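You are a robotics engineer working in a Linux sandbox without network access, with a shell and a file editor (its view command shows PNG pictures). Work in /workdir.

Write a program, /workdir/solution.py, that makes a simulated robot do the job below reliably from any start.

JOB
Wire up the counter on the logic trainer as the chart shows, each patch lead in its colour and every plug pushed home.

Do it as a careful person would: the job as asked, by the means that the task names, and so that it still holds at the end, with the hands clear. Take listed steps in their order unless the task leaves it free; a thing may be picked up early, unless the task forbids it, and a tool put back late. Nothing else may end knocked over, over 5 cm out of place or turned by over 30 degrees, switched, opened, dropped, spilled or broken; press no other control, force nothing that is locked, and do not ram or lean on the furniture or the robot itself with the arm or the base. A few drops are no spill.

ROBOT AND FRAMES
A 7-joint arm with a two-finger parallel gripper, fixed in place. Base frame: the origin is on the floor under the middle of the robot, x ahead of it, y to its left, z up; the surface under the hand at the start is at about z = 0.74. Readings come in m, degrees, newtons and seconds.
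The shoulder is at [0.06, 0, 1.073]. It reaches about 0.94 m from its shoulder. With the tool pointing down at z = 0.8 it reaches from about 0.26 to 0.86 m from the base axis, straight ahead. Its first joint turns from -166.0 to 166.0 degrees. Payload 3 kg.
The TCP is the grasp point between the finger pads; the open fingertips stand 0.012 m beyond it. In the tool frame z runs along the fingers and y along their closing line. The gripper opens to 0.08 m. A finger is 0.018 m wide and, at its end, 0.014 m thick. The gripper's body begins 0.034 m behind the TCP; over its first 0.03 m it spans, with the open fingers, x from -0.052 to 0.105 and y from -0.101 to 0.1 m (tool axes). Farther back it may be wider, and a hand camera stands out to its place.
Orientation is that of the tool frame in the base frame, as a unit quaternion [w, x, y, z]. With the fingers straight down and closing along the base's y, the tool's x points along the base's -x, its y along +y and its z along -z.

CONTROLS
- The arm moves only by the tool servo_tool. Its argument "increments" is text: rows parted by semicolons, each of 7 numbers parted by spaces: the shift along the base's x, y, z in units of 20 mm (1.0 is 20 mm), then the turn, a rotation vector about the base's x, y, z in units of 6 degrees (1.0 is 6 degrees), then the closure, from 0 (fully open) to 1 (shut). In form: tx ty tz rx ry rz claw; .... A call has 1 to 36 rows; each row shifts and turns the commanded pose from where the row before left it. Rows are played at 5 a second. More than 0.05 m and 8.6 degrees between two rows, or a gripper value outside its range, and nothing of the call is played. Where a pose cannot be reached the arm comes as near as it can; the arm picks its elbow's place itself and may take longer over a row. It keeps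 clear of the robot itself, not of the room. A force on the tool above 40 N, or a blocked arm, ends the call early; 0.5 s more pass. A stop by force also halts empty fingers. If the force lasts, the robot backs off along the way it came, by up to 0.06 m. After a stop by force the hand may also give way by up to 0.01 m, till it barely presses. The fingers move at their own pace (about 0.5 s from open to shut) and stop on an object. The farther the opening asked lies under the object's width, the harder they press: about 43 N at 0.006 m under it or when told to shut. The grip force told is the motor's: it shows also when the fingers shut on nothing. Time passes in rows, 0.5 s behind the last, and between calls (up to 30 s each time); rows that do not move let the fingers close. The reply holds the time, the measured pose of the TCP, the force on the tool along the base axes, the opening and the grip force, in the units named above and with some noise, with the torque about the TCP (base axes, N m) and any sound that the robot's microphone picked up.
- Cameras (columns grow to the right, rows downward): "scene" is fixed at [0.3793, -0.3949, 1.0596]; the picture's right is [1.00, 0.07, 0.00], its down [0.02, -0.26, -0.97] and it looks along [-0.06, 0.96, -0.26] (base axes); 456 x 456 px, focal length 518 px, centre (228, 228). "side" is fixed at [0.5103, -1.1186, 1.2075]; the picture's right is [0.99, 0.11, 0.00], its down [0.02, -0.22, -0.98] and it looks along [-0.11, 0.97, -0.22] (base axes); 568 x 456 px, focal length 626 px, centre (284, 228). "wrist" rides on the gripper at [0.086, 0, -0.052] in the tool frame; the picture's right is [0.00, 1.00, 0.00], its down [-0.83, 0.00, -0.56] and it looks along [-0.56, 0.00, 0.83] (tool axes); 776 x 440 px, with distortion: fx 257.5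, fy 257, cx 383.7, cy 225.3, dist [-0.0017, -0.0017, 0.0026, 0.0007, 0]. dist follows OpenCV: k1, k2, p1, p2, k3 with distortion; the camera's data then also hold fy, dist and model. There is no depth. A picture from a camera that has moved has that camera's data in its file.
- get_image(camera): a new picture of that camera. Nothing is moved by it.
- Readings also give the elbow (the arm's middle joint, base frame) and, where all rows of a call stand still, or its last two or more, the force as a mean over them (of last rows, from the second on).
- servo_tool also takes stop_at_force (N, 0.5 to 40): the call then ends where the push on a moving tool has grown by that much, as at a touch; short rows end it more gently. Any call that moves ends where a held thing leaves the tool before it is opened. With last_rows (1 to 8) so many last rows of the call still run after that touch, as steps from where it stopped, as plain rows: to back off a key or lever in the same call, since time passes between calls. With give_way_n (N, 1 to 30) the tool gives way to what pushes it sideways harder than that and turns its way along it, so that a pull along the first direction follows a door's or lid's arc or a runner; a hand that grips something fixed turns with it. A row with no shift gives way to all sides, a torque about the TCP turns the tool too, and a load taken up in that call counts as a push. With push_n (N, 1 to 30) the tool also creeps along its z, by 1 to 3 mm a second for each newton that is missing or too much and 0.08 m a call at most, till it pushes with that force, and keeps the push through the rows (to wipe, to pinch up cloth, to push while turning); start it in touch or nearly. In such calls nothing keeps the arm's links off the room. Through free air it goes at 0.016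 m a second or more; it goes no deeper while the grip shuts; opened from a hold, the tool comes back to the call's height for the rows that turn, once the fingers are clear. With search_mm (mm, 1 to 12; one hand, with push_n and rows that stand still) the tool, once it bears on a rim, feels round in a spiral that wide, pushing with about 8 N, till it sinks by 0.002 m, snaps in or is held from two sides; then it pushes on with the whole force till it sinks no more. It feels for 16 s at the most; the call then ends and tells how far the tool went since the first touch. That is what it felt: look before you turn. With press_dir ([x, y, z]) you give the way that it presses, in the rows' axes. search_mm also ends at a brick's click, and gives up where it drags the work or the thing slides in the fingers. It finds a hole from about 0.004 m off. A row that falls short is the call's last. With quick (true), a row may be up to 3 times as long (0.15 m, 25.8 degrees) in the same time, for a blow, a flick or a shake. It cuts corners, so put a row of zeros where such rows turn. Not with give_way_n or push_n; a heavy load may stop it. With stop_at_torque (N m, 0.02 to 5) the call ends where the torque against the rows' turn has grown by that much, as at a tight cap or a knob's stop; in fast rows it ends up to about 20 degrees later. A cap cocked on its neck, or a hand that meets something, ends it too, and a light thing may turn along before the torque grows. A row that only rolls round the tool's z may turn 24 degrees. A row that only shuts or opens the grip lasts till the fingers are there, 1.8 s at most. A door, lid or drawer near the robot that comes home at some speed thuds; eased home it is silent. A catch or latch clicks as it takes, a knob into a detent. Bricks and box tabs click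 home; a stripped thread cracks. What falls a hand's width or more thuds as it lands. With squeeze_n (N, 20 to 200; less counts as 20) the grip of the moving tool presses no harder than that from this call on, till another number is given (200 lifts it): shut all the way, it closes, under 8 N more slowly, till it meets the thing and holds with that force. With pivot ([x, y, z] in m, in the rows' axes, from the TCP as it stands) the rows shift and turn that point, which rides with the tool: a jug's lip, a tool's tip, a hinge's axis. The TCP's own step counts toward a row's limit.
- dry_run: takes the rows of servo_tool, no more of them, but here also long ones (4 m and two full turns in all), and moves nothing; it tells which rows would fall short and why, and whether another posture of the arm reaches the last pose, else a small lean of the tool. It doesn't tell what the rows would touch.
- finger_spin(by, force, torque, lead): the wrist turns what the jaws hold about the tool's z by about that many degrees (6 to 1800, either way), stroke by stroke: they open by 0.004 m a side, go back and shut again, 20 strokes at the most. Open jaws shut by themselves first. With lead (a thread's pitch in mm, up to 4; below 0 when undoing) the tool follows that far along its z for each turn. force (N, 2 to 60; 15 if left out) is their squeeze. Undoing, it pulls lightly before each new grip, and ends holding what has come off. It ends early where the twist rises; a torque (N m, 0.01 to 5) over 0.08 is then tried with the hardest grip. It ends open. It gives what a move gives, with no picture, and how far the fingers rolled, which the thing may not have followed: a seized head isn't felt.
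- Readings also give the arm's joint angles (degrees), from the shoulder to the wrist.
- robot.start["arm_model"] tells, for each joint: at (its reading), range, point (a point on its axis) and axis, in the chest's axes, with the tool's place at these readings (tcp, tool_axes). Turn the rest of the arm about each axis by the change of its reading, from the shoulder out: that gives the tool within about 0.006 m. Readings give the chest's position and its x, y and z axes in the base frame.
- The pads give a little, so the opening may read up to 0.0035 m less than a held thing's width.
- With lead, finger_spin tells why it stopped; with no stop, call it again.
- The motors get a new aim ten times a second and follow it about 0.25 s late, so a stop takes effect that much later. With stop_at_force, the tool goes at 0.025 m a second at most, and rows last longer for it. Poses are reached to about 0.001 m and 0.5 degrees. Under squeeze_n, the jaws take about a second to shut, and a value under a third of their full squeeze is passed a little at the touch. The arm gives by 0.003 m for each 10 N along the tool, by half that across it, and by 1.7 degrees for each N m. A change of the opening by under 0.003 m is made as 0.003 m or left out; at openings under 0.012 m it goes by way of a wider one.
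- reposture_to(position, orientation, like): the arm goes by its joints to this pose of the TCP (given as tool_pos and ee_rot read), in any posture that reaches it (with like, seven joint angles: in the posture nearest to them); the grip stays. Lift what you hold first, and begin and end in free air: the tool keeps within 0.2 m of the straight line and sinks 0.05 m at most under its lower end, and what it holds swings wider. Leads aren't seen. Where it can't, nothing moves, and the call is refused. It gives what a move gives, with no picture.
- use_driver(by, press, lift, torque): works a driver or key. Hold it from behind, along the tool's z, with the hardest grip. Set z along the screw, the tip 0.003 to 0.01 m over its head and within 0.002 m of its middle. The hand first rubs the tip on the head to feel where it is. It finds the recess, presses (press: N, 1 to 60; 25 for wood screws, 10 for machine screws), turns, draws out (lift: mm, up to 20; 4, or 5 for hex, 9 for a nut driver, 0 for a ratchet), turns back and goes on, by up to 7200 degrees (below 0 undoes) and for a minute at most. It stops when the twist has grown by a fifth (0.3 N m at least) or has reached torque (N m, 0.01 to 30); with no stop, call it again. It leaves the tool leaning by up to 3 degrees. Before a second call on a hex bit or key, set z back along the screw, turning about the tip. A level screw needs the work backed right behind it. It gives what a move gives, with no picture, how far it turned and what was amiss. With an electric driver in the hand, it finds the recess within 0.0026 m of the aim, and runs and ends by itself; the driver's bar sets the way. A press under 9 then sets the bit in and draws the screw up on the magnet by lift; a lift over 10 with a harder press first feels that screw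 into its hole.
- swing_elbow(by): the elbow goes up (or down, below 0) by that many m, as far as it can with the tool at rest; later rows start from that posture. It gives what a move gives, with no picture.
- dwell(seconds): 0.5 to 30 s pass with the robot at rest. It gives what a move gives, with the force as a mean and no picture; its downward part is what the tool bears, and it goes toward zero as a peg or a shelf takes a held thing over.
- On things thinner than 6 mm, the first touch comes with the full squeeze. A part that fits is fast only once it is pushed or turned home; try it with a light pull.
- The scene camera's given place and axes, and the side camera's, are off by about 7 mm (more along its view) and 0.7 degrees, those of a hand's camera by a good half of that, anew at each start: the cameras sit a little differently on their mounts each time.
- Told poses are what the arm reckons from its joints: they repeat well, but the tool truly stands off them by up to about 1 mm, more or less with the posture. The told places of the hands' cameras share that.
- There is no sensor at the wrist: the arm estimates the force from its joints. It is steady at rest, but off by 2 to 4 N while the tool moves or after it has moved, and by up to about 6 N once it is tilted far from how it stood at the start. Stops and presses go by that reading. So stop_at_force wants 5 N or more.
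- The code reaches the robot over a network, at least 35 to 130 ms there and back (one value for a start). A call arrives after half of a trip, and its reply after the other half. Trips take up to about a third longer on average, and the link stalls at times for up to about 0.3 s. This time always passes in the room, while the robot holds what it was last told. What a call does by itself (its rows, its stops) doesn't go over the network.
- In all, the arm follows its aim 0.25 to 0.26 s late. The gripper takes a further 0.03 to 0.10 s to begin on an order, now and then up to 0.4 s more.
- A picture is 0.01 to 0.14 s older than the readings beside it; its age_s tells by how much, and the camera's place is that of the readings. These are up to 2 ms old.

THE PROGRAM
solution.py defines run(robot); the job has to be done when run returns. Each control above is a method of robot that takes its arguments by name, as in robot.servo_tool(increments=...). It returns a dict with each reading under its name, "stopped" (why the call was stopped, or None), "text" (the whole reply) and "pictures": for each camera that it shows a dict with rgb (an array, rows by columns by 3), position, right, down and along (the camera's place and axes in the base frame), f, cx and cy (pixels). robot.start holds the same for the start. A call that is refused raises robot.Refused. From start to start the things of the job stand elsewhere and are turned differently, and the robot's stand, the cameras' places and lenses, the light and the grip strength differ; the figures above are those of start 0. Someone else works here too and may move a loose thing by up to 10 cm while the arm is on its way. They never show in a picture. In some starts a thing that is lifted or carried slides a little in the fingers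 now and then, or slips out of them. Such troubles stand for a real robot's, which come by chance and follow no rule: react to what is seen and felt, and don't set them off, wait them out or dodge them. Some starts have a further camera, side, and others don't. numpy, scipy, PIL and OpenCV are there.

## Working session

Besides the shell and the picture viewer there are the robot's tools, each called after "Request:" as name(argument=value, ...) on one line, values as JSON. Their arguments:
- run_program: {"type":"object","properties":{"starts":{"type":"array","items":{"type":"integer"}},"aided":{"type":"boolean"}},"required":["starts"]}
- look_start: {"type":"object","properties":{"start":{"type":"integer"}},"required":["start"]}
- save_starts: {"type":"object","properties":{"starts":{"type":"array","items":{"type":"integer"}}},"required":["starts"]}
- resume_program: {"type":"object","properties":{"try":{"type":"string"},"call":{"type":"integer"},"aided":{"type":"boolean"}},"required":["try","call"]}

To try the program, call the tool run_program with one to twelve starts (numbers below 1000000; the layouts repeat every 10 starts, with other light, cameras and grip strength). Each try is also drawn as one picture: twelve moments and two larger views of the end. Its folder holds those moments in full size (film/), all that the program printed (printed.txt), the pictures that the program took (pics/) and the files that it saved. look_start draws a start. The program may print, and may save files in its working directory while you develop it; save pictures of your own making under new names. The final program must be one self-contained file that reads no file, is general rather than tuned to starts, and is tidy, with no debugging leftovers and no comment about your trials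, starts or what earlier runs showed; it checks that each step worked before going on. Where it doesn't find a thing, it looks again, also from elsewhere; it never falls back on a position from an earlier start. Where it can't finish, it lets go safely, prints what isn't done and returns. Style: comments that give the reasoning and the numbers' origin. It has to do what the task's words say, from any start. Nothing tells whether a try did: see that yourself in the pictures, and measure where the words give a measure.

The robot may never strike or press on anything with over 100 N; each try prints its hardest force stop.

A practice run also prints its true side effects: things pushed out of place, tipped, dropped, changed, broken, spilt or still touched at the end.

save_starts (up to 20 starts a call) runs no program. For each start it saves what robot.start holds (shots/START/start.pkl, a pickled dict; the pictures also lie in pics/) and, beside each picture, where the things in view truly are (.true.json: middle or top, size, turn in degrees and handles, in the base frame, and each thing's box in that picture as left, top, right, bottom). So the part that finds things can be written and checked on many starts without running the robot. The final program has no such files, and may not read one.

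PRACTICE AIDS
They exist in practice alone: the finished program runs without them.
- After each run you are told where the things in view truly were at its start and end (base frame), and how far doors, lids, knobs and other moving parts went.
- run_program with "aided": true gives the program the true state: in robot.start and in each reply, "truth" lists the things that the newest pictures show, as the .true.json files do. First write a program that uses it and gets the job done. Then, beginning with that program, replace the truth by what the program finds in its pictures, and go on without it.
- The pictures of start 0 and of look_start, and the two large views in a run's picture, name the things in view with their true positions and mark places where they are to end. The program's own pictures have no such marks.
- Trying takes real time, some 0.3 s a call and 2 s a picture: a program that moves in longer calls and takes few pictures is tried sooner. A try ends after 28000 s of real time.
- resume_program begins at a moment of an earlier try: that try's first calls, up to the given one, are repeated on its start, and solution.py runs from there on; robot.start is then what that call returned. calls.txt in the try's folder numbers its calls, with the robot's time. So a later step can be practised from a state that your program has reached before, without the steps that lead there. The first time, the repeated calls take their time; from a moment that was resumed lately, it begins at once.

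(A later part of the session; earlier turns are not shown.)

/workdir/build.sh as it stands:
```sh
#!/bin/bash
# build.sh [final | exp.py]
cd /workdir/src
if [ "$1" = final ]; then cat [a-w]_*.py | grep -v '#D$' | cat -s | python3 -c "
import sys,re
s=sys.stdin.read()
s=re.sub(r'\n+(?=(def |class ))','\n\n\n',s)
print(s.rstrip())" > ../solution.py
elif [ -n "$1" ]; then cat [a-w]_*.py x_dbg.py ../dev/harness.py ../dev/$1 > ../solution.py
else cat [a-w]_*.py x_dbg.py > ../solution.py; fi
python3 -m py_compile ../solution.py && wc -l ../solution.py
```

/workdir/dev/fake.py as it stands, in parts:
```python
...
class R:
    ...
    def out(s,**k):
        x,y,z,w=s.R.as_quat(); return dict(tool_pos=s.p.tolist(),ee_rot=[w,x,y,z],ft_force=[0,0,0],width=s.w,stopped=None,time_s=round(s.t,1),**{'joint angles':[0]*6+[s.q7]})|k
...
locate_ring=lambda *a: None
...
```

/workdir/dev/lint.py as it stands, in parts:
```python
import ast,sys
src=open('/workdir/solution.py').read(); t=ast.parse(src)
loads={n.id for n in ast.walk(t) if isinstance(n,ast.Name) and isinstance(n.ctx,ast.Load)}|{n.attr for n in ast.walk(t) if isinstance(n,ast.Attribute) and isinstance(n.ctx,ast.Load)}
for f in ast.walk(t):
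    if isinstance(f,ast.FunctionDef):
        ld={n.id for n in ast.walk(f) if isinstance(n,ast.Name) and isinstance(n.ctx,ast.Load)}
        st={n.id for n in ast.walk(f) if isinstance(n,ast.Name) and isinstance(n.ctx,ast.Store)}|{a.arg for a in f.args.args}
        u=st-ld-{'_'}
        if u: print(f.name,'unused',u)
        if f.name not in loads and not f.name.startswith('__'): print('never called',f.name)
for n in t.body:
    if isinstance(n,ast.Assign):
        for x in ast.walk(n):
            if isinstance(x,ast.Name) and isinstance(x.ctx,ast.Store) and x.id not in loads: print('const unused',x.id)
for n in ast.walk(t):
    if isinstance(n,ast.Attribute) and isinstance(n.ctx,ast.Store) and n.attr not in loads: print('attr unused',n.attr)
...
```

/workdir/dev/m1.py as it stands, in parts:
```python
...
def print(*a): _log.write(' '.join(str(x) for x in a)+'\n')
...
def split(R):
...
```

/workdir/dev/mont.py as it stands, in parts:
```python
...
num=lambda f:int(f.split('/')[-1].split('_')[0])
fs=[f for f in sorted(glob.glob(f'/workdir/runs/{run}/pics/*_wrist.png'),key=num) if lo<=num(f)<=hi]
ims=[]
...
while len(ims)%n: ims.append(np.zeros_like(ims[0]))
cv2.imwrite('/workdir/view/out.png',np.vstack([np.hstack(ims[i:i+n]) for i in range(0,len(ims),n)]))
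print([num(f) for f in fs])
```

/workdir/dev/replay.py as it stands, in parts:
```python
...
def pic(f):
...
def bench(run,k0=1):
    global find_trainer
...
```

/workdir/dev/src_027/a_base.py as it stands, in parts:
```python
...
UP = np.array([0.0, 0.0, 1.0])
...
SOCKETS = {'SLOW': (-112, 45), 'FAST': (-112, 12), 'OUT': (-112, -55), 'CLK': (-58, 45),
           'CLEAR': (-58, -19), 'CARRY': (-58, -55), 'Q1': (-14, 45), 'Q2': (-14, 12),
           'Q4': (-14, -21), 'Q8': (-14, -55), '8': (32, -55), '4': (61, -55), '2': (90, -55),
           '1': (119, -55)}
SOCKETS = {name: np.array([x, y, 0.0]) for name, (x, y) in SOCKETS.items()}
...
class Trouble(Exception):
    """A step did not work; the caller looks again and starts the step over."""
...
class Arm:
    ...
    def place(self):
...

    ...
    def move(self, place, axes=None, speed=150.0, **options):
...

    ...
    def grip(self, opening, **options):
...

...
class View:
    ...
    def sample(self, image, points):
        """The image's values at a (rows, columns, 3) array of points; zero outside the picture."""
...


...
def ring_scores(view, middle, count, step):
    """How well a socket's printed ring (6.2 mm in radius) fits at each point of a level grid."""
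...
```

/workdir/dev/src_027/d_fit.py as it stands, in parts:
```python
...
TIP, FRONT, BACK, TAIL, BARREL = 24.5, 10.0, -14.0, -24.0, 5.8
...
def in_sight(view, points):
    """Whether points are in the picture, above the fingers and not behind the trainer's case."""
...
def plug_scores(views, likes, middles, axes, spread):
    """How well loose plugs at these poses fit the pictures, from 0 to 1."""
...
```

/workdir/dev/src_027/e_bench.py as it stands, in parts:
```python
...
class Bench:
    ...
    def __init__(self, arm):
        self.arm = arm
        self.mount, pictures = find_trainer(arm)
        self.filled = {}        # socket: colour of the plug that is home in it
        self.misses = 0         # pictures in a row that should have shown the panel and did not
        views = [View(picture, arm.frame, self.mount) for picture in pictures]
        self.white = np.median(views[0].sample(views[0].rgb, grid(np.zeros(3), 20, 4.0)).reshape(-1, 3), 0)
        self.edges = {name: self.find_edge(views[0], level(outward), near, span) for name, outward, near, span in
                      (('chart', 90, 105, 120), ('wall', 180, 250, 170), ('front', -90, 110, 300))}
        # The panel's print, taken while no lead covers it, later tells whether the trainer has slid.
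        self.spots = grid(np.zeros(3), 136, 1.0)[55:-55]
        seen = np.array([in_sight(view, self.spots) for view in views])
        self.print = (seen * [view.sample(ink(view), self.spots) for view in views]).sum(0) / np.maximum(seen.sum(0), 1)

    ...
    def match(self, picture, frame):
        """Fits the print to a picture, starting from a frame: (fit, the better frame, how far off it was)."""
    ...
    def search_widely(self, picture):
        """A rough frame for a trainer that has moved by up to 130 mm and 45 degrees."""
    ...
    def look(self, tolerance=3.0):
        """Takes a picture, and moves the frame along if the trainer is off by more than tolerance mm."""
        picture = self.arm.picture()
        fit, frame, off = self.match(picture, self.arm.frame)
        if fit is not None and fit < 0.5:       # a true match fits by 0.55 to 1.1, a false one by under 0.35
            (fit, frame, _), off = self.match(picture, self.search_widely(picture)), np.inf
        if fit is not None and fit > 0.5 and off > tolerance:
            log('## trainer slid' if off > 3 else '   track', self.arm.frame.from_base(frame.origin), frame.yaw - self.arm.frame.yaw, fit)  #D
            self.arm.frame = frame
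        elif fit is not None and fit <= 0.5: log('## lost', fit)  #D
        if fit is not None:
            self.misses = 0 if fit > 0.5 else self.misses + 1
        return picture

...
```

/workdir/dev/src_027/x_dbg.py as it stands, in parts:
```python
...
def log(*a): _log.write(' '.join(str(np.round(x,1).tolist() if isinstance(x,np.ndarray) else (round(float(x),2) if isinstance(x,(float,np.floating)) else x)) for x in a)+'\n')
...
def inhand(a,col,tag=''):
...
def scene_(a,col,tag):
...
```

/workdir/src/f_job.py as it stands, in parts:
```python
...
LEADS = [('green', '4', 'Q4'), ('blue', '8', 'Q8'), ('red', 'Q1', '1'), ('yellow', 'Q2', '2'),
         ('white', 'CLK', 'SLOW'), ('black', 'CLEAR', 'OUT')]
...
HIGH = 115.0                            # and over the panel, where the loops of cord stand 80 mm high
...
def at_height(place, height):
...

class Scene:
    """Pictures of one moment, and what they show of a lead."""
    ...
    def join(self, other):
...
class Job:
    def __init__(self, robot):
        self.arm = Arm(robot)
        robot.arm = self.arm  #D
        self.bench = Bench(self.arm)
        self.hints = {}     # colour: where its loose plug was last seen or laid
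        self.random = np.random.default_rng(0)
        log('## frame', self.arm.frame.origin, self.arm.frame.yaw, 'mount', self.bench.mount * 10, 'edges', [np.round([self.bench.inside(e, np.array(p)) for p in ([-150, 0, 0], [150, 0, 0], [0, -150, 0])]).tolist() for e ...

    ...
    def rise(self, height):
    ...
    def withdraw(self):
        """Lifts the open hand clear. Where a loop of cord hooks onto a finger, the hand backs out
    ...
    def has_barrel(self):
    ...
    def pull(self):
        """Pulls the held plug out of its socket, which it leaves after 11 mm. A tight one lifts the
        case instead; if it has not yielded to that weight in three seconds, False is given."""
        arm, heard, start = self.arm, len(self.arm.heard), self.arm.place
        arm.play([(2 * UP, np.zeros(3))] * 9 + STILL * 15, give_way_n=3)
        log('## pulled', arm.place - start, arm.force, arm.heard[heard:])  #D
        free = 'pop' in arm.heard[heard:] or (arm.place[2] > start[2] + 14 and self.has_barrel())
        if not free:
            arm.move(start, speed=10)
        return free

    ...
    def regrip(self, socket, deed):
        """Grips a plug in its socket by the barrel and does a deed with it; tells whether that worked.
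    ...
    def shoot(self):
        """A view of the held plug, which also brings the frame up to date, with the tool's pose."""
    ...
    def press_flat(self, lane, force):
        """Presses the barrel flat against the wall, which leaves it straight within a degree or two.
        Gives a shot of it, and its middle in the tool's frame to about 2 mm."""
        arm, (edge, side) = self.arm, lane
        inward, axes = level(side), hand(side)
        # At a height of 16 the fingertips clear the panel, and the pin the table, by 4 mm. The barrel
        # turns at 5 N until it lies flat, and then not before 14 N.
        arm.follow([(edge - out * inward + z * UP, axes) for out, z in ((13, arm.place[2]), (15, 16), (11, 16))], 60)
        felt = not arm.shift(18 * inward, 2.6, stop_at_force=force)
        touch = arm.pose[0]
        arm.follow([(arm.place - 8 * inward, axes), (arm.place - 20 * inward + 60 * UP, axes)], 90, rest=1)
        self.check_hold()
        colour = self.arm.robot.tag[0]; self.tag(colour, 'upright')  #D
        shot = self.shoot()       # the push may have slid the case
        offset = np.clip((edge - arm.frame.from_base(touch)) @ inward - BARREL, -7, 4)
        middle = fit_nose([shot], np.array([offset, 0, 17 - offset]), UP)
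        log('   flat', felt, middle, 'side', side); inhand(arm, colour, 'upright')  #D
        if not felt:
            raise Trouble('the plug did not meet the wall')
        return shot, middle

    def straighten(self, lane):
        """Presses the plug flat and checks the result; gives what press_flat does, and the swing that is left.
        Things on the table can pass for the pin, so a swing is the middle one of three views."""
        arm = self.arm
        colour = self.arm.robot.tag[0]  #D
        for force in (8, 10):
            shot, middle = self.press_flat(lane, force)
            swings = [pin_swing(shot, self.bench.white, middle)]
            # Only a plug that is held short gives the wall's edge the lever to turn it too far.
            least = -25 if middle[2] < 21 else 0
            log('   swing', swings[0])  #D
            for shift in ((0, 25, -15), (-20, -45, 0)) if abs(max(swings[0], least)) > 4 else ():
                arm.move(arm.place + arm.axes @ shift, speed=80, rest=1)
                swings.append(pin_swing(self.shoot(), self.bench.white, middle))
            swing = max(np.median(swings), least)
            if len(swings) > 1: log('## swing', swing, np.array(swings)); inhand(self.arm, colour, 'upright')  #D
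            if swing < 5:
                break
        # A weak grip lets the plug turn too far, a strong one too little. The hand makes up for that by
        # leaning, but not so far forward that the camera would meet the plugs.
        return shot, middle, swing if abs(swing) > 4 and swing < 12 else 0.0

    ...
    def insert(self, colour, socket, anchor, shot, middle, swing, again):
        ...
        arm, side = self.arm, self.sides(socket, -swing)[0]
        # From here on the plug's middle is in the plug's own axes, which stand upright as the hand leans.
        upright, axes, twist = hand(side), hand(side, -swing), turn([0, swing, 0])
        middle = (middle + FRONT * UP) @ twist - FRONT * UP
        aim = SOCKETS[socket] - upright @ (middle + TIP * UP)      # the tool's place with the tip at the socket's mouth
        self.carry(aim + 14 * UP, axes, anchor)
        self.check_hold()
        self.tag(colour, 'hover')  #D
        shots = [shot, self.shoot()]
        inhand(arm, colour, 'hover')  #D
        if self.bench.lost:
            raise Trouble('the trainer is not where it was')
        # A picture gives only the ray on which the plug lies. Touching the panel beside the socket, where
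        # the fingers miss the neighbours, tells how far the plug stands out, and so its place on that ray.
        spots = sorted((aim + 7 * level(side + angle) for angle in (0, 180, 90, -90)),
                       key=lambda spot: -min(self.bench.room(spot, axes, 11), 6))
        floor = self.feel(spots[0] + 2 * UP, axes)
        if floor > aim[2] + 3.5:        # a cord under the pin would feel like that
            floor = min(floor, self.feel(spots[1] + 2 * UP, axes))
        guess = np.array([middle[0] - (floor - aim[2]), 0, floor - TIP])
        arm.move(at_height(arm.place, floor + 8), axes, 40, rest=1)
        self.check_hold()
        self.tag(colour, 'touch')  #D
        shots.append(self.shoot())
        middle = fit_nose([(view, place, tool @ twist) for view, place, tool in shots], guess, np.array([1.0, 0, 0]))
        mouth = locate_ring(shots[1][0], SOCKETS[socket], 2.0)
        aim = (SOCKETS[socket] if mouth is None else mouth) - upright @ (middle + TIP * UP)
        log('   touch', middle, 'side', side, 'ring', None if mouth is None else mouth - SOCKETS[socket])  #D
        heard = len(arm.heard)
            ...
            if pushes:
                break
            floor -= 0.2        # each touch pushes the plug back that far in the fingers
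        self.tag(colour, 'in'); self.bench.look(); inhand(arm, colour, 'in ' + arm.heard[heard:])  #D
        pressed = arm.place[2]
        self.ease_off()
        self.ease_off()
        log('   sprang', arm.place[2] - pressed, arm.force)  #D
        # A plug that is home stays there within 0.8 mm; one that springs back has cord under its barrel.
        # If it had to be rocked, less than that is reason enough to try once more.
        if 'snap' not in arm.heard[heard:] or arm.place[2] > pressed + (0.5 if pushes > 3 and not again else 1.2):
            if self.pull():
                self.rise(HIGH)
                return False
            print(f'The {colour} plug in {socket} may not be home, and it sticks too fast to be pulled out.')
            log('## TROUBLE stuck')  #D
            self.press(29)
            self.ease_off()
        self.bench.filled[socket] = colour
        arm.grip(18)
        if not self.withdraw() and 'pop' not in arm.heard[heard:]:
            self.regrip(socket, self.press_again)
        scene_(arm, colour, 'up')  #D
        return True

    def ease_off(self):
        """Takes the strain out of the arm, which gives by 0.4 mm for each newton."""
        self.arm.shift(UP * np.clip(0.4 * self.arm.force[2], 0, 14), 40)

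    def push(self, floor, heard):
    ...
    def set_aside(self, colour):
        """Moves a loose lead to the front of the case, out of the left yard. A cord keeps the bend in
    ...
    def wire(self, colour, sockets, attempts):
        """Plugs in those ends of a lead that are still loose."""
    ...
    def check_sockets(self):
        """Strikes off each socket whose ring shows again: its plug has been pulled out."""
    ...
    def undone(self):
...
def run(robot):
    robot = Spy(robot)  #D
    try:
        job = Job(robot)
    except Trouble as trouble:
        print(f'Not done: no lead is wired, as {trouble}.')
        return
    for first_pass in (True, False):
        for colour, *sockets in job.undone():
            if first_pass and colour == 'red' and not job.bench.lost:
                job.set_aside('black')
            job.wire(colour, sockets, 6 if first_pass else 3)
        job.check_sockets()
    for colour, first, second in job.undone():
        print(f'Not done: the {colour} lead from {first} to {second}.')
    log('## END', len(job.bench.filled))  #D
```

```bash
cd /workdir; grep -c "TROUBLE stuck" runs/02[0-6]*/log.txt | grep -v ':0'; grep -A7 "unplug press_again" runs/02[0-6]*/log.txt | cut -c1-190 | head -70; cat > dev/t62.py <<'EOF'
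exec(open('/workdir/dev/replay.py').read().split("if __name__")[0])
for run in sys.argv[1:]:
    b,fs=bench(run); ns=list(fs)[-3:]; ps=[pic(fs[n]) for n in ns]
    for p in ps:
        fit,fr,off=b.match(p,b.arm.frame)
        if fit is not None and fit<.5: fit,fr,off=b.match(p,b.search_widely(p))
        if fit and fit>.5 and off>1: b.arm.frame=fr
    sc=Scene(b,ps); out=[]
    for col,*ss in LEADS:
        for s in ss:
            ring=max(ring_scores(v,SOCKETS[s],8,.25).max() for v in sc.views)
            m=SOCKETS[s]+[0,0,10]+np.array([(x,y,0) for x in(-1,0,1) for y in (-1,0,1)])
            up=plug_scores(sc.views,sc.likes[col],m,np.tile(-UP,(9,1)),1.5).max()
            out.append(f'{s}:{ring:.2f}/{up:.2f}')
    print(run,' '.join(out))
EOF
python3 dev/t62.py 027_start10{0,1,2,3,4} 026_start{76,77,80,83} 025_start{73,74,75}
```

```text
runs/021_start58/log.txt:## unplug press_again Q8 -120 [-14.0, -56.0, 27.9]
runs/021_start58/log.txt-  2999 serv 7227.8 [-13.9, -56.0, 28.2] -120 0 F [0.2, -0.0, 0.8] w 11.0 q [124, 35, -37, 125, 39, 33, 108] 15229s {'squeeze_n': 200} 
runs/021_start58/log.txt-  3000 serv 7230.4 [-14.5, -56.6, 25.4] -120 1 F [2.3, -0.5, 28.2] w 11.0 q [123, 35, -37, 125, 40, 32, 108] 15245s {'push_n': 29, 'give_way_n': 3, 'press_dir': [0, 
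runs/021_start58/log.txt-  3001 serv 7231.4 [-14.1, -56.6, 25.4] -120 1 F [-6.5, -2.8, 4.0] w 11.0 q [123, 35, -36, 125, 39, 32, 108] 15252s  
runs/021_start58/log.txt-  3002 serv 7232.9 [-14.2, -56.5, 25.7] -120 1 F [0.3, -0.4, 0.7] w 17.9 q [123, 35, -36, 125, 39, 32, 108] 15262s  
runs/021_start58/log.txt-  3003 serv 7238.5 [-11.6, -55.7, 148.8] -120 0 F [0.0, 0.8, -0.5] w 17.9 q [137, 19, -54, 127, 22, 44, 119] 15276s {'stop_at_force': 9} 
runs/021_start58/log.txt-## up not seen
runs/021_start58/log.txt-## ===== red Q1 0
--
runs/021_start60/log.txt:## unplug press_again 2 -45 [89.2, -54.7, 27.0]
runs/021_start60/log.txt-  416 serv 785.1 [89.2, -53.5, 27.4] -45 0 F [0.8, -1.2, 1.4] w 10.9 q [41, 21, 6, 139, -6, 20, -36] 2731s {'squeeze_n': 200} 
runs/021_start60/log.txt-  417 serv 787.7 [89.1, -53.9, 26.7] -45 1 F [-0.2, -4.6, 28.5] w 10.9 q [41, 21, 6, 139, -7, 20, -36] 2749s {'push_n': 29, 'give_way_n': 3, 'press_dir': [0, 0, -1]}
runs/021_start60/log.txt-  418 serv 788.7 [89.2, -54.3, 26.7] -45 1 F [-2.2, 4.3, 1.6] w 10.9 q [41, 21, 6, 139, -7, 19, -36] 2756s  
runs/021_start60/log.txt-  419 serv 790.0 [89.2, -54.3, 26.7] -45 1 F [-1.3, -2.3, 1.1] w 17.9 q [41, 21, 6, 139, -7, 19, -36] 2764s  
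runs/021_start60/log.txt-  420 serv 795.6 [89.4, -56.5, 148.7] -45 0 F [-0.9, -0.5, -1.1] w 17.9 q [39, 3, 10, 140, -1, 37, -40] 2787s {'stop_at_force': 9} 
runs/021_start60/log.txt-## up c [-0.1, 0.2, 137.4] tilt 1 | [([90, -56, 11], -79, 89), ([-14, 12, 11], 0, 90)]
runs/021_start60/log.txt-## ===== white CLK 0
--
runs/024_start66/log.txt:## unplug press_again 8 30 [30.8, -56.0, 28.2]
runs/024_start66/log.txt-  460 serv 966.0 [30.4, -55.8, 27.9] 30 0 F [-0.9, 1.3, 3.0] w 11.0 q [56, 32, 0, 118, -1, 30, -102] 2705s {'squeeze_n': 200} 
runs/024_start66/log.txt-  461 serv 968.0 [30.4, -55.8, 26.0] 30 1 F [-0.3, -2.9, 27.5] w 11.0 q [56, 32, 0, 118, -1, 29, -101] 2718s {'push_n': 29, 'give_way_n': 3, 'press_dir': [0, 0, -1]}
runs/024_start66/log.txt-  462 serv 970.0 [30.4, -55.9, 25.7] 30 1 F [-1.6, -0.9, 26.3] w 11.0 q [56, 32, 0, 118, -1, 29, -101] 2732s {'push_n': 29, 'give_way_n': 3, 'press_dir': [0, 0, -1]}
runs/024_start66/log.txt-  463 serv 971.0 [30.5, -56.0, 25.7] 30 1 F [-4.3, 7.0, 4.8] w 11.0 q [55, 32, 1, 119, -1, 29, -102] 2739s  
runs/024_start66/log.txt-  464 serv 972.4 [30.5, -56.0, 26.0] 30 1 F [-0.4, 0.3, 1.5] w 18.1 q [55, 32, 1, 119, -1, 29, -102] 2747s  
runs/024_start66/log.txt-  465 serv 978.0 [31.7, -58.4, 148.2] 30 0 F [0.3, -1.2, -1.6] w 18.1 q [54, 17, 3, 119, -2, 44, -102] 2762s {'stop_at_force': 9} 
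runs/024_start66/log.txt-## up not seen
--
runs/024_start66/log.txt:## unplug press_again 8 30 [32.0, -55.5, 27.9]
runs/024_start66/log.txt-  935 serv 1850.6 [31.3, -55.8, 27.8] 30 0 F [-2.2, -0.4, 0.9] w 10.8 q [56, 32, 1, 118, 0, 30, -103] 5520s {'squeeze_n': 200} 
runs/024_start66/log.txt-  936 serv 1852.6 [31.2, -55.8, 26.2] 30 1 F [-2.2, -3.5, 27.7] w 10.8 q [55, 32, 1, 118, -1, 29, -102] 5530s {'push_n': 29, 'give_way_n': 3, 'press_dir': [0, 0, -1]
runs/024_start66/log.txt-  937 serv 1854.6 [31.3, -55.8, 25.7] 30 1 F [-1.8, -1.9, 27.7] w 10.8 q [55, 32, 1, 118, -1, 29, -102] 5541s {'push_n': 29, 'give_way_n': 3, 'press_dir': [0, 0, -1]
runs/024_start66/log.txt-  938 serv 1855.6 [31.3, -56.0, 25.7] 30 1 F [-3.7, 6.2, 6.5] w 10.8 q [55, 32, 1, 119, -1, 29, -102] 5547s  
runs/024_start66/log.txt-  939 serv 1857.1 [31.5, -56.0, 25.7] 30 1 F [-1.6, -1.3, 1.3] w 17.9 q [55, 32, 1, 119, -1, 29, -102] 5553s  
runs/024_start66/log.txt-  940 serv 1862.7 [32.7, -59.3, 147.2] 30 0 F [-0.8, -1.6, -1.6] w 17.9 q [53, 17, 3, 119, -1, 44, -102] 5564s {'stop_at_force': 9} 
runs/024_start66/log.txt-## up not seen
--
runs/024_start67/log.txt:## unplug press_again 8 30 [30.6, -56.0, 30.1]
runs/024_start67/log.txt-  271 serv 526.1 [30.5, -55.9, 29.8] 30 0 F [-2.3, 1.0, 3.4] w 11.0 q [58, 24, 2, 133, -1, 24, -107] 1573s {'squeeze_n': 200} 
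runs/024_start67/log.txt-  272 serv 528.1 [30.0, -56.0, 26.8] 30 1 F [-1.7, -2.6, 27.2] w 11.0 q [58, 24, 2, 133, -2, 22, -106] 1585s {'push_n': 29, 'give_way_n': 3, 'press_dir': [0, 0, -1]}
runs/024_start67/log.txt-  273 serv 530.0 [30.0, -56.0, 26.6] 30 1 F [-1.3, 0.6, 28.2] w 11.0 q [58, 24, 2, 133, -2, 22, -106] 1597s {'push_n': 29, 'give_way_n': 3, 'press_dir': [0, 0, -1]} 
runs/024_start67/log.txt-  274 serv 531.0 [30.0, -56.5, 26.7] 30 1 F [-2.6, 9.1, 2.8] w 11.0 q [57, 24, 3, 133, -2, 22, -106] 1605s  
runs/024_start67/log.txt-  275 serv 532.7 [30.0, -56.4, 27.0] 30 1 F [-2.2, 1.7, 0.2] w 18.0 q [57, 24, 3, 133, -2, 22, -106] 1612s  
runs/024_start67/log.txt-  276 serv 538.2 [30.7, -59.3, 147.0] 30 0 F [-0.0, 1.2, -2.1] w 18.0 q [55, 8, 5, 134, -1, 38, -107] 1624s {'stop_at_force': 9} 
runs/024_start67/log.txt-## up not seen
--
runs/024_start70/log.txt:## unplug press_again Q8 -120 [-14.0, -54.5, 29.6]
runs/024_start70/log.txt-  344 serv 689.1 [-14.8, -54.3, 29.6] -120 0 F [1.5, -0.8, 2.2] w 11.0 q [63, 22, -2, 135, 2, 22, 44] 1903s {'squeeze_n': 200} 
runs/024_start70/log.txt-  345 serv 691.0 [-14.8, -54.3, 29.2] -120 1 F [2.3, -1.8, 27.9] w 11.2 q [63, 22, -2, 136, 3, 21, 44] 1914s {'push_n': 29, 'give_way_n': 3, 'press_dir': [0, 0, -1]}
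runs/024_start70/log.txt-  346 serv 693.0 [-14.8, -54.6, 28.6] -120 1 F [2.2, -1.6, 27.7] w 11.2 q [63, 22, -2, 136, 3, 21, 44] 1925s {'push_n': 29, 'give_way_n': 3, 'press_dir': [0, 0, -1]}
runs/024_start70/log.txt-  347 serv 694.0 [-14.5, -55.3, 28.6] -120 0 F [-0.8, 4.3, 4.6] w 11.2 q [63, 22, -2, 136, 2, 22, 44] 1930s  
runs/024_start70/log.txt-  348 serv 695.4 [-14.6, -55.3, 28.5] -120 0 F [0.9, -0.2, 0.0] w 18.0 q [63, 22, -2, 136, 2, 22, 44] 1937s  
runs/024_start70/log.txt-  349 serv 700.9 [-12.9, -57.8, 148.5] -120 0 F [-0.8, -0.5, -4.1] w 18.0 q [63, 5, -3, 136, 0, 38, 45] 1948s {'stop_at_force': 9} 
runs/024_start70/log.txt-## up not seen
--
runs/025_start73/log.txt:## unplug press_again 8 30 [30.8, -53.6, 27.2]
runs/025_start73/log.txt-  518 serv 1004.3 [31.4, -53.9, 27.3] 30 0 F [-0.3, -1.4, 0.2] w 10.8 q [64, 29, 1, 123, -2, 28, -100] 3390s {'squeeze_n': 200} 
runs/025_start73/log.txt-  519 serv 1006.3 [31.6, -54.6, 25.8] 30 1 F [1.3, -5.4, 29.0] w 10.8 q [64, 30, 2, 123, -2, 27, -100] 3399s {'push_n': 29, 'give_way_n': 3, 'press_dir': [0, 0, -1]}
runs/025_start73/log.txt-  520 serv 1008.3 [31.6, -54.6, 25.7] 30 1 F [0.4, -1.0, 28.3] w 10.8 q [64, 29, 2, 123, -2, 26, -100] 3411s {'push_n': 29, 'give_way_n': 3, 'press_dir': [0, 0, -1]}
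runs/025_start73/log.txt-  521 serv 1009.3 [31.7, -55.1, 25.8] 30 1 F [-3.2, 7.5, 4.9] w 10.8 q [64, 29, 2, 123, -3, 27, -100] 3416s  
runs/025_start73/log.txt-  522 serv 1010.8 [31.6, -55.1, 25.7] 30 1 F [-0.3, -0.7, -0.6] w 17.9 q [64, 29, 2, 123, -3, 27, -100] 3421s  
runs/025_start73/log.txt-  523 serv 1012.8 [33.0, -59.1, 45.8] 30 0 F [0.8, -0.0, -2.6] w 17.9 q [63, 26, 2, 124, -3, 30, -100] 3429s {'stop_at_force': 9} {'stopped': "stopped in row 7: the 
runs/025_start73/log.txt-## hooked [33.0, -59.1, 45.8] [0.8, -0.0, -2.6]
--
runs/025_start73/log.txt:## unplug press_again 8 -15 [32.1, -54.1, 27.5]
runs/025_start73/log.txt-  533 serv 1029.4 [32.1, -54.1, 27.6] -15 0 F [-0.1, -0.1, -0.4] w 10.8 q [69, 30, -4, 122, 4, 28, -60] 3464s {'squeeze_n': 200} 
runs/025_start73/log.txt-  534 serv 1031.4 [31.3, -54.7, 26.0] -15 0 F [1.6, -4.7, 27.6] w 10.8 q [69, 30, -3, 123, 4, 27, -60] 3471s {'push_n': 29, 'give_way_n': 3, 'press_dir': [0, 0, -1]}
runs/025_start73/log.txt-  535 serv 1033.4 [31.4, -54.8, 25.9] -15 1 F [0.2, -3.6, 29.3] w 10.8 q [69, 30, -3, 123, 4, 27, -60] 3477s {'push_n': 29, 'give_way_n': 3, 'press_dir': [0, 0, -1]}
runs/025_start73/log.txt-  536 serv 1034.4 [31.4, -55.0, 25.9] -15 0 F [-3.9, 7.9, 4.0] w 10.8 q [69, 30, -3, 123, 3, 28, -59] 3480s  
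runs/025_start73/log.txt-  537 serv 1035.9 [31.4, -55.0, 25.9] -15 0 F [0.3, 0.4, -0.7] w 17.9 q [69, 30, -3, 123, 3, 28, -59] 3484s  
runs/025_start73/log.txt-  538 serv 1041.6 [33.2, -59.0, 146.6] -15 0 F [-0.6, -0.4, -1.2] w 17.9 q [68, 14, -3, 124, 1, 42, -57] 3493s {'stop_at_force': 9} 
027_start100 4:0.43/0.00 Q4:0.31/0.00 8:0.38/0.00 Q8:0.46/0.00 Q1:0.29/0.00 1:0.45/0.00 Q2:0.37/0.00 2:0.41/0.00 CLK:0.38/0.00 SLOW:0.39/0.00 CLEAR:0.36/0.00 OUT:0.37/0.00
027_start101 4:0.40/0.00 Q4:0.28/0.00 8:0.37/0.00 Q8:0.39/0.00 Q1:0.25/0.00 1:0.40/0.00 Q2:0.34/0.00 2:0.38/0.00 CLK:0.35/0.00 SLOW:0.36/0.00 CLEAR:0.32/0.00 OUT:0.31/0.00
027_start102 4:0.44/0.00 Q4:0.33/0.00 8:0.38/0.00 Q8:0.38/0.00 Q1:0.28/0.00 1:0.49/0.00 Q2:0.37/0.00 2:0.43/0.00 CLK:0.42/0.00 SLOW:0.42/0.00 CLEAR:0.30/0.00 OUT:0.35/0.00
027_start103 4:0.47/0.00 Q4:0.30/0.00 8:0.40/0.00 Q8:0.41/0.00 Q1:0.29/0.00 1:0.46/0.00 Q2:0.37/0.00 2:0.45/0.00 CLK:0.42/0.00 SLOW:0.44/0.00 CLEAR:0.38/0.00 OUT:0.43/0.00
027_start104 4:0.47/0.00 Q4:0.26/0.00 8:0.42/0.00 Q8:0.46/0.00 Q1:0.29/0.00 1:0.41/0.00 Q2:0.33/0.00 2:0.44/0.00 CLK:0.40/0.00 SLOW:0.39/0.00 CLEAR:0.29/0.00 OUT:0.36/0.00
026_start76 4:0.44/0.00 Q4:0.33/0.00 8:0.40/0.00 Q8:0.46/0.00 Q1:0.31/0.00 1:0.46/0.00 Q2:0.37/0.00 2:0.45/0.00 CLK:0.44/0.00 SLOW:0.44/0.00 CLEAR:0.37/0.00 OUT:0.34/0.00Traceback (most recent call last):
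  File "/workdir/dev/t62.py", line 3, in <module>
    b,fs=bench(run); ns=list(fs)[-3:]; ps=[pic(fs[n]) for n in ns]
         ~~~~~^^^^^
  File "<string>", line 25, in bench
  File "solution.py", line 635, in __init__
    self.mount, pictures = find_trainer(arm)
                           ~~~~~~~~~~~~^^^^^
  File "solution.py", line 317, in calibrate
    raise Trouble('the trainer is not found')
Trouble: the trainer is not found
```

```bash
cd /workdir; cat > dev/t62.py <<'EOF'
exec(open('/workdir/dev/replay.py').read().split("if __name__")[0])
for run in sys.argv[1:]:
    try: b,fs=bench(run)
    except Trouble:
        try: b,fs=bench(run,2)
        except Trouble: continue
    ns=list(fs)[-3:]; ps=[pic(fs[n]) for n in ns]
    for p in ps:
        fit,fr,off=b.match(p,b.arm.frame)
        if fit is not None and fit<.5: fit,fr,off=b.match(p,b.search_widely(p))
        if fit and fit>.5 and off>1: b.arm.frame=fr
    sc=Scene(b,ps); out=[]
    for col,*ss in LEADS:
        for s in ss:
            pts=(SOCKETS[s]+np.outer([8,12,16,20,24,28],UP))[None]
            vals=[v.sample(l,pts).mean() for v,l in zip(sc.views,sc.likes[col]) if in_sight(v,pts).all()]
            out.append(f'{s}:'+'/'.join(f'{100*x:.0f}' for x in vals))
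    print(run,' '.join(out))
EOF
python3 dev/t62.py 027_start10{0,1,2,3,4} 026_start{76,77,80,83} 025_start{73,74,75} 024_start{63,64,66,67,68,69,70,71,72}
```

```text
027_start100 4:100/100/100 Q4:98/95/100 8:89/96/100 Q8:95/100/100 Q1:96/37/67 1:99/97/98 Q2:100/87/50 2:100/98/100 CLK:5/1/5 SLOW:7/12/15 CLEAR:100/79/96 OUT:63/88/97
027_start101 4:100/97/100 Q4:97/100/100 8:90/96/100 Q8:89/98/98 Q1:96/18/83 1:100/100/97 Q2:100/95/45 2:100/97/100 CLK:6/6/4 SLOW:2/0/0 CLEAR:100/100/100 OUT:76/99/97
027_start102 4:82/27/100 Q4:98/80/100 8:15/60/100 Q8:38/55/48 Q1:27/89/76 1:100/97/100 Q2:100/79/67 2:100/100/100 CLK:8/9/2 SLOW:7/27/33 CLEAR:100/92/45 OUT:75/99/100
027_start103 4:100/100/100 Q4:90/100/83 8:93/98/100 Q8:96/100/100 Q1:96/25/99 1:99/97/100 Q2:99/100/75 2:100/98/100 CLK:1/3 SLOW:4/19 CLEAR:99/71/95 OUT:65/69/39
027_start104 4:100/99/100 Q4:79/24/100 8:89/99/100 Q8:93/100/100 Q1:97/0/52 1:97/95/99 Q2:97/78/100 2:100/99/100 CLK:3/4/5 SLOW:16/37/39 CLEAR:98/80/82 OUT:74/95/94
026_start76 4:100/95/100 Q4:98/96/96 8:85/94/100 Q8:89/99/99 Q1:95/35/52 1:98/94/97 Q2:99/81/56 2:100/96/100 CLK:1/4/4 SLOW:4/19/40 CLEAR:100/63/100 OUT:77/96/100
026_start77 4:100/95/100 Q4:96/98/64 8:93/98/100 Q8:93/100/100 Q1:97/10/64 1:100/94/97 Q2:99/66/100 2:49/98/100 CLK:0/2/0 SLOW:3/31/49 CLEAR:86/1/0 OUT:70/79/55
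026_start80 4:100/99/100 Q4:100/76/100 8:91/97/100 Q8:98/100/100 Q1:98/63/72 1:99/94/100 Q2:100/67/36 2:100/97/100 CLK:0/1/2 SLOW:0/11/17 CLEAR:97/82/94 OUT:72/90/97
026_start83 4:100/99/100 Q4:64/0/41 8:87/99/100 Q8:96/100/98 Q1:96/34/97 1:97/97/98 Q2:67/82/62 2:100/98/100 CLK:4/1/5 SLOW:7/5/15 CLEAR:99/61/99 OUT:71/95/99
025_start73 4:100/97/100 Q4:100/100/51 8:97/99/100 Q8:100/100/100 Q1:99/30/100 1:100/97/100 Q2:100/100/100 2:29/99/100 CLK:3/5/2 SLOW:4/16/25 CLEAR:99/62/92 OUT:67/85/91
025_start74 4:100/98/100 Q4:67/99/40 8:87/96/100 Q8:91/100/100 Q1:7 1:98/95/97 Q2:57/58/100 2:100/98/100 CLK:5 SLOW:10/40 CLEAR:99/82/98 OUT:66/92/95
025_start75 4:100/95/100 Q4:97/99/100 8:89/92/100 Q8:94/100/100 Q1:99/100/29 1:40/94/99 Q2:100/54/100 2:100/51/100 CLK:1/1/2 SLOW:6/7/20 CLEAR:100/100/99 OUT:92/100/98
024_start63 4:0/0/0 Q4:0/0/0 8:0/0/0 Q8:0/0/0 Q1:0/0/0 1:0/0/0 Q2:0/0/0 2:0/0/0 CLK:22/69/74 SLOW:4/7/8 CLEAR:0/0/0 OUT:0/7/8
024_start64 4:100/97/100 Q4:100/82/59 8:90/98/100 Q8:97/100/99 Q1:98/2/51 1:100/94/99 Q2:100/67/100 2:100/99/100 CLK:2/9/5 SLOW:12/31/34 CLEAR:12/81/0 OUT:41/8/0
024_start66 4:100/100/100 Q4:53/39/83 8:93/97/100 Q8:94/95/100 Q1:100/20/83 1:100/98/99 Q2:100/83/100 2:100/97/100 CLK:1/7/2 SLOW:10/34/40 CLEAR:10/9/41 OUT:78/89/95
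024_start67 4:100/97/100 Q4:93/99/100 8:91/98/100 Q8:100/98/100 Q1:95/65/65 1:99/93/99 Q2:99/68/100 2:100/96/100 CLK:1/3/1 SLOW:3/0/44 CLEAR:94/81/97 OUT:82/86/90
024_start68 4:100/99/100 Q4:99/99/100 8:92/98/100 Q8:92/100/100 Q1:98/2/86 1:99/95/100 Q2:100/95/52 2:100/100/100 CLK:0/7/2 SLOW:5/7/1 CLEAR:97/74/99 OUT:82/95/98
024_start69 4:100/99/100 Q4:44/83/83 8:94/100/100 Q8:97/100/100 Q1:32/100/100 1:100/95/100 Q2:100/100/29 2:100/99/100 CLK:4/8/1 SLOW:4/20/35 CLEAR:100/87/26 OUT:78/94/94
024_start70 4:100/95/100 Q4:95/96/100 8:94/93/100 Q8:92/98/100 Q1:99/1/67 1:100/94/97 Q2:100/75/100 2:100/95/100 CLK:0/0/0 SLOW:2/12/2 CLEAR:96/40/95 OUT:23/76/99
024_start71 4:100/100/100 Q4:99/100/100 8:91/95/100 Q8:95/100/100 Q1:96/7/68 1:100/97/100 Q2:99/83/20 2:100/99/100 CLK:8/10/16 SLOW:41/40/55 CLEAR:100/98/95 OUT:96/96/99
024_start72 4:100/100/100 Q4:97/100/100 8:90/97/100 Q8:91/98/99 Q1:83/98/71 1:99/96/98 Q2:100/80/58 2:100/100/100 CLK:9/13/7 SLOW:13/0/58 CLEAR:100/65/100 OUT:79/93/96
```

```bash
cd /workdir; python3 - <<'EOF'
def rep(p,*pairs):
    s=open(p).read()
    for a,b in pairs:
        assert s.count(a)==1,(p,a,s.count(a))
        s=s.replace(a,b)
    open(p,'w').write(s)
rep('src/e_bench.py',
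('''        self.misses = 0         # pictures in a row that should have shown the panel and did not
''','''        self.misses = 0         # pictures in a row that should have shown the panel and did not
        self.sure = True        # whether the last picture showed where the trainer is
'''),
('''        if fit is not None and fit > 0.5 and off > tolerance:
''','''        self.sure = fit is not None and fit > 0.5
        if self.sure and off > tolerance:
'''),
('''            self.misses = 0 if fit > 0.5 else self.misses + 1''','''            self.misses = 0 if self.sure else self.misses + 1'''))
s=open('src/f_job.py').read()
old=s[s.index("        # A plug that is home stays there within 0.8 mm"):s.index("    def ease_off")]
rep('src/f_job.py',
(old,'''        # A plug that is home stays there within 0.8 mm; one that springs back has cord under its barrel.
        # If it had to be rocked, less than that is reason enough to try once more.
        snapped = 'snap' in arm.heard[heard:]
        doubtful = not snapped or arm.place[2] > pressed + (0.5 if pushes > 3 and not again else 1.2)
        if doubtful and self.pull():
            self.rise(HIGH)
            return False
        self.bench.filled[socket] = colour
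        arm.grip(18)
        # A tug may have raised the plug. Gripping it anew also shows whether it stands in the socket at all.
        tugged = not self.withdraw() or doubtful
        if doubtful: log('## TROUBLE stuck')  #D
        if tugged and 'pop' not in arm.heard[heard:] and not self.regrip(socket, self.press_again) and not snapped:
            self.hints[self.bench.filled.pop(socket)] = SOCKETS[socket]
            raise Trouble('it has fallen over')
        if doubtful:
            print(f'The {colour} plug in {socket} may not be home, and it sticks too fast to be pulled out.')
        scene_(arm, colour, 'up')  #D
        return True

'''),
('''        shots = [shot, self.shoot()]
        inhand(arm, colour, 'hover')  #D
''','''        shots = [shot, self.shoot()]
        if not self.bench.sure and locate_ring(shots[1][0], SOCKETS[socket], 2.0) is None:
            # The cord may have dragged the case along; from higher up, enough of the print is seen to tell.
            log('## relook')  #D
            for height in (HIGH, aim[2] + 14):
                arm.move(at_height(aim, height), axes, 60, rest=1)
                shots[1] = self.shoot()
        inhand(arm, colour, 'hover')  #D
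'''),
('''        guess = np.array([middle[0] - (floor - aim[2]), 0, floor - TIP])
''','''        if swing and floor < aim[2] - 4:        # the pin's tip has been taken for the barrel's front
            raise Trouble('it is not held as it seemed')
        guess = np.array([middle[0] - (floor - aim[2]), 0, floor - TIP])
'''),
('''        if not felt:
            raise Trouble('the plug did not meet the wall')
''','''        if not felt:
            self.wall_force = 6.5       # a weak grip lets the barrel turn past flat at less than 8 N
            raise Trouble('the plug gave way at the wall')
'''),
('''        for force in (8, 10):
''','''        for force in (self.wall_force, self.wall_force + 2):
'''),
('''        self.random = np.random.default_rng(0)
        log(''','''        self.wall_force = 8.0
        self.random = np.random.default_rng(0)
        log('''),
('''    for first_pass in (True, False):
        for colour, *sockets in job.undone():
            if first_pass and colour == 'red' and not job.bench.lost:
                job.set_aside('black')
            job.wire(colour, sockets, 6 if first_pass else 3)
        job.check_sockets()
''','''    # A lead takes two attempts if all goes well. One that is left over gets new ones after the others.
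    for first_pass in (True, False, False):
        for colour, *sockets in job.undone():
            if first_pass and colour == 'red' and not job.bench.lost:
                job.set_aside('black')
            job.wire(colour, sockets, 8 if first_pass else 4)
        job.check_sockets()
        if not job.undone():
            break
'''),
('''        if not free:
            arm.move(start, speed=10)
''','''        if not free and self.has_barrel():
            arm.move(start, speed=10)
'''))
EOF
./build.sh; python3 dev/fake.py; tail -1 /tmp/fk/log.txt; grep -c relook /tmp/fk/log.txt; grep -n "def insert" -A 75 src/f_job.py
```

```text
1494 ../solution.py
## END 12
0
468:    def insert(self, colour, socket, anchor, shot, middle, swing, again):
469-        """Pushes the upright plug home; if that fails, it is lifted out again and False is given."""
470-        arm, side = self.arm, self.sides(socket, -swing)[0]
471-        # From here on the plug's middle is in the plug's own axes, which stand upright as the hand leans.
472-        upright, axes, twist = hand(side), hand(side, -swing), turn([0, swing, 0])
473-        middle = (middle + FRONT * UP) @ twist - FRONT * UP
474-        aim = SOCKETS[socket] - upright @ (middle + TIP * UP)      # the tool's place with the tip at the socket's mouth
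475-        self.carry(aim + 14 * UP, axes, anchor)
476-        self.check_hold()
477-        self.tag(colour, 'hover')  #D
478-        shots = [shot, self.shoot()]
479-        if not self.bench.sure and locate_ring(shots[1][0], SOCKETS[socket], 2.0) is None:
480-            # The cord may have dragged the case along; from higher up, enough of the print is seen to tell.
481-            log('## relook')  #D
482-            for height in (HIGH, aim[2] + 14):
483-                arm.move(at_height(aim, height), axes, 60, rest=1)
484-                shots[1] = self.shoot()
485-        inhand(arm, colour, 'hover')  #D
486-        if self.bench.lost:
487-            raise Trouble('the trainer is not where it was')
488-        # A picture gives only the ray on which the plug lies. Touching the panel beside the socket, where
489-        # the fingers miss the neighbours, tells how far the plug stands out, and so its place on that ray.
490-        spots = sorted((aim + 7 * level(side + angle) for angle in (0, 180, 90, -90)),
491-                       key=lambda spot: -min(self.bench.room(spot, axes, 11), 6))
492-        floor = self.feel(spots[0] + 2 * UP, axes)
493-        if floor > aim[2] + 3.5:        # a cord under the pin would feel like that
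494-            floor = min(floor, self.feel(spots[1] + 2 * UP, axes))
495-        if swing and floor < aim[2] - 4:        # the pin's tip has been taken for the barrel's front
496-            raise Trouble('it is not held as it seemed')
497-        guess = np.array([middle[0] - (floor - aim[2]), 0, floor - TIP])
498-        arm.move(at_height(arm.place, floor + 8), axes, 40, rest=1)
499-        self.check_hold()
500-        self.tag(colour, 'touch')  #D
501-        shots.append(self.shoot())
502-        middle = fit_nose([(view, place, tool @ twist) for view, place, tool in shots], guess, np.array([1.0, 0, 0]))
503-        mouth = locate_ring(shots[1][0], SOCKETS[socket], 2.0)
504-        aim = (SOCKETS[socket] if mouth is None else mouth) - upright @ (middle + TIP * UP)
505-        log('   touch', middle, 'side', side, 'ring', None if mouth is None else mouth - SOCKETS[socket])  #D
506-        heard = len(arm.heard)
507-        # The mouth takes a pin that is 2 mm off, and it sinks by a millimetre or more where it does.
508-        for off in ((0, 0), (2.5, 0), (-2.5, 0), (5, 0), (-5, 0), (0, 2.5), (0, -2.5)):
509-            depth = floor - self.feel(aim + upright[:, :2] @ off, axes)
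510-            log('   felt', off, 'depth', depth, 'hand', (arm.place - aim) @ upright)  #D
511-            pushes = self.push(floor, heard) if depth > 1.2 else 0
512-            if pushes:
513-                break
514-            floor -= 0.2        # each touch pushes the plug back that far in the fingers
515-        self.tag(colour, 'in'); self.bench.look(); inhand(arm, colour, 'in ' + arm.heard[heard:])  #D
516-        pressed = arm.place[2]
517-        self.ease_off()
518-        self.ease_off()
519-        log('   sprang', arm.place[2] - pressed, arm.force)  #D
520-        # A plug that is home stays there within 0.8 mm; one that springs back has cord under its barrel.
521-        # If it had to be rocked, less than that is reason enough to try once more.
522-        snapped = 'snap' in arm.heard[heard:]
523-        doubtful = not snapped or arm.place[2] > pressed + (0.5 if pushes > 3 and not again else 1.2)
524-        if doubtful and self.pull():
525-            self.rise(HIGH)
526-            return False
527-        self.bench.filled[socket] = colour
528-        arm.grip(18)
529-        # A tug may have raised the plug. Gripping it anew also shows whether it stands in the socket at all.
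530-        tugged = not self.withdraw() or doubtful
531-        if doubtful: log('## TROUBLE stuck')  #D
532-        if tugged and 'pop' not in arm.heard[heard:] and not self.regrip(socket, self.press_again) and not snapped:
533-            self.hints[self.bench.filled.pop(socket)] = SOCKETS[socket]
534-            raise Trouble('it has fallen over')
535-        if doubtful:
536-            print(f'The {colour} plug in {socket} may not be home, and it sticks too fast to be pulled out.')
537-        scene_(arm, colour, 'up')  #D
538-        return True
539-
540-    def ease_off(self):
541-        """Takes the strain out of the arm, which gives by 0.4 mm for each newton."""
542-        self.arm.shift(UP * np.clip(0.4 * self.arm.force[2], 0, 14), 40)
543-
```

```bash
cd /workdir; cat > dev/endpics.py <<'EOF'
# the last check pictures of runs, enlarged
import cv2,glob,numpy as np,sys
num=lambda f:int(f.split('/')[-1].split('_')[0])
rows=[]
for run in sys.argv[1:]:
    fs=sorted(glob.glob(f'/workdir/runs/{run}/pics/*_wrist.png'),key=num)[-3:]
    a=cv2.imread(fs[1])[70:290,190:600]; b=cv2.imread(fs[0])[130:310,110:450]; 
    a=cv2.resize(a,None,fx=1.9,fy=1.9,interpolation=cv2.INTER_CUBIC); b=cv2.resize(b,(780,a.shape[0]),interpolation=cv2.INTER_CUBIC)
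    im=np.hstack([a,b]); im=np.clip(255*(im/255.)**0.75,0,255).astype(np.uint8)
    cv2.putText(im,run,(5,20),0,0.6,(0,255,255),2); rows.append(im)
cv2.imwrite('/workdir/view/out.png',np.vstack(rows))
EOF
python3 dev/endpics.py 027_start10{0,1,2,4}; ./build.sh final; python3 dev/fake.py; python3 dev/lint.py; cp -r src dev/src_028; cp solution.py dev/solution_028.py
```

```text
1402 ../solution.py
never called run
longest [(120, 1342), (120, 1196), (120, 888), (120, 646), (120, 554), (119, 1092), (119, 784), (119, 518), (119, 476), (119, 183), (118, 949), (117, 1220), (117, 1150), (117, 939), (117, 618), (117, 572), (117, 540), (116, 980), (116, 936), (116, 690), (116, 674), (116, 390), (115, 1245), (115, 1087), (115, 1075)]
```

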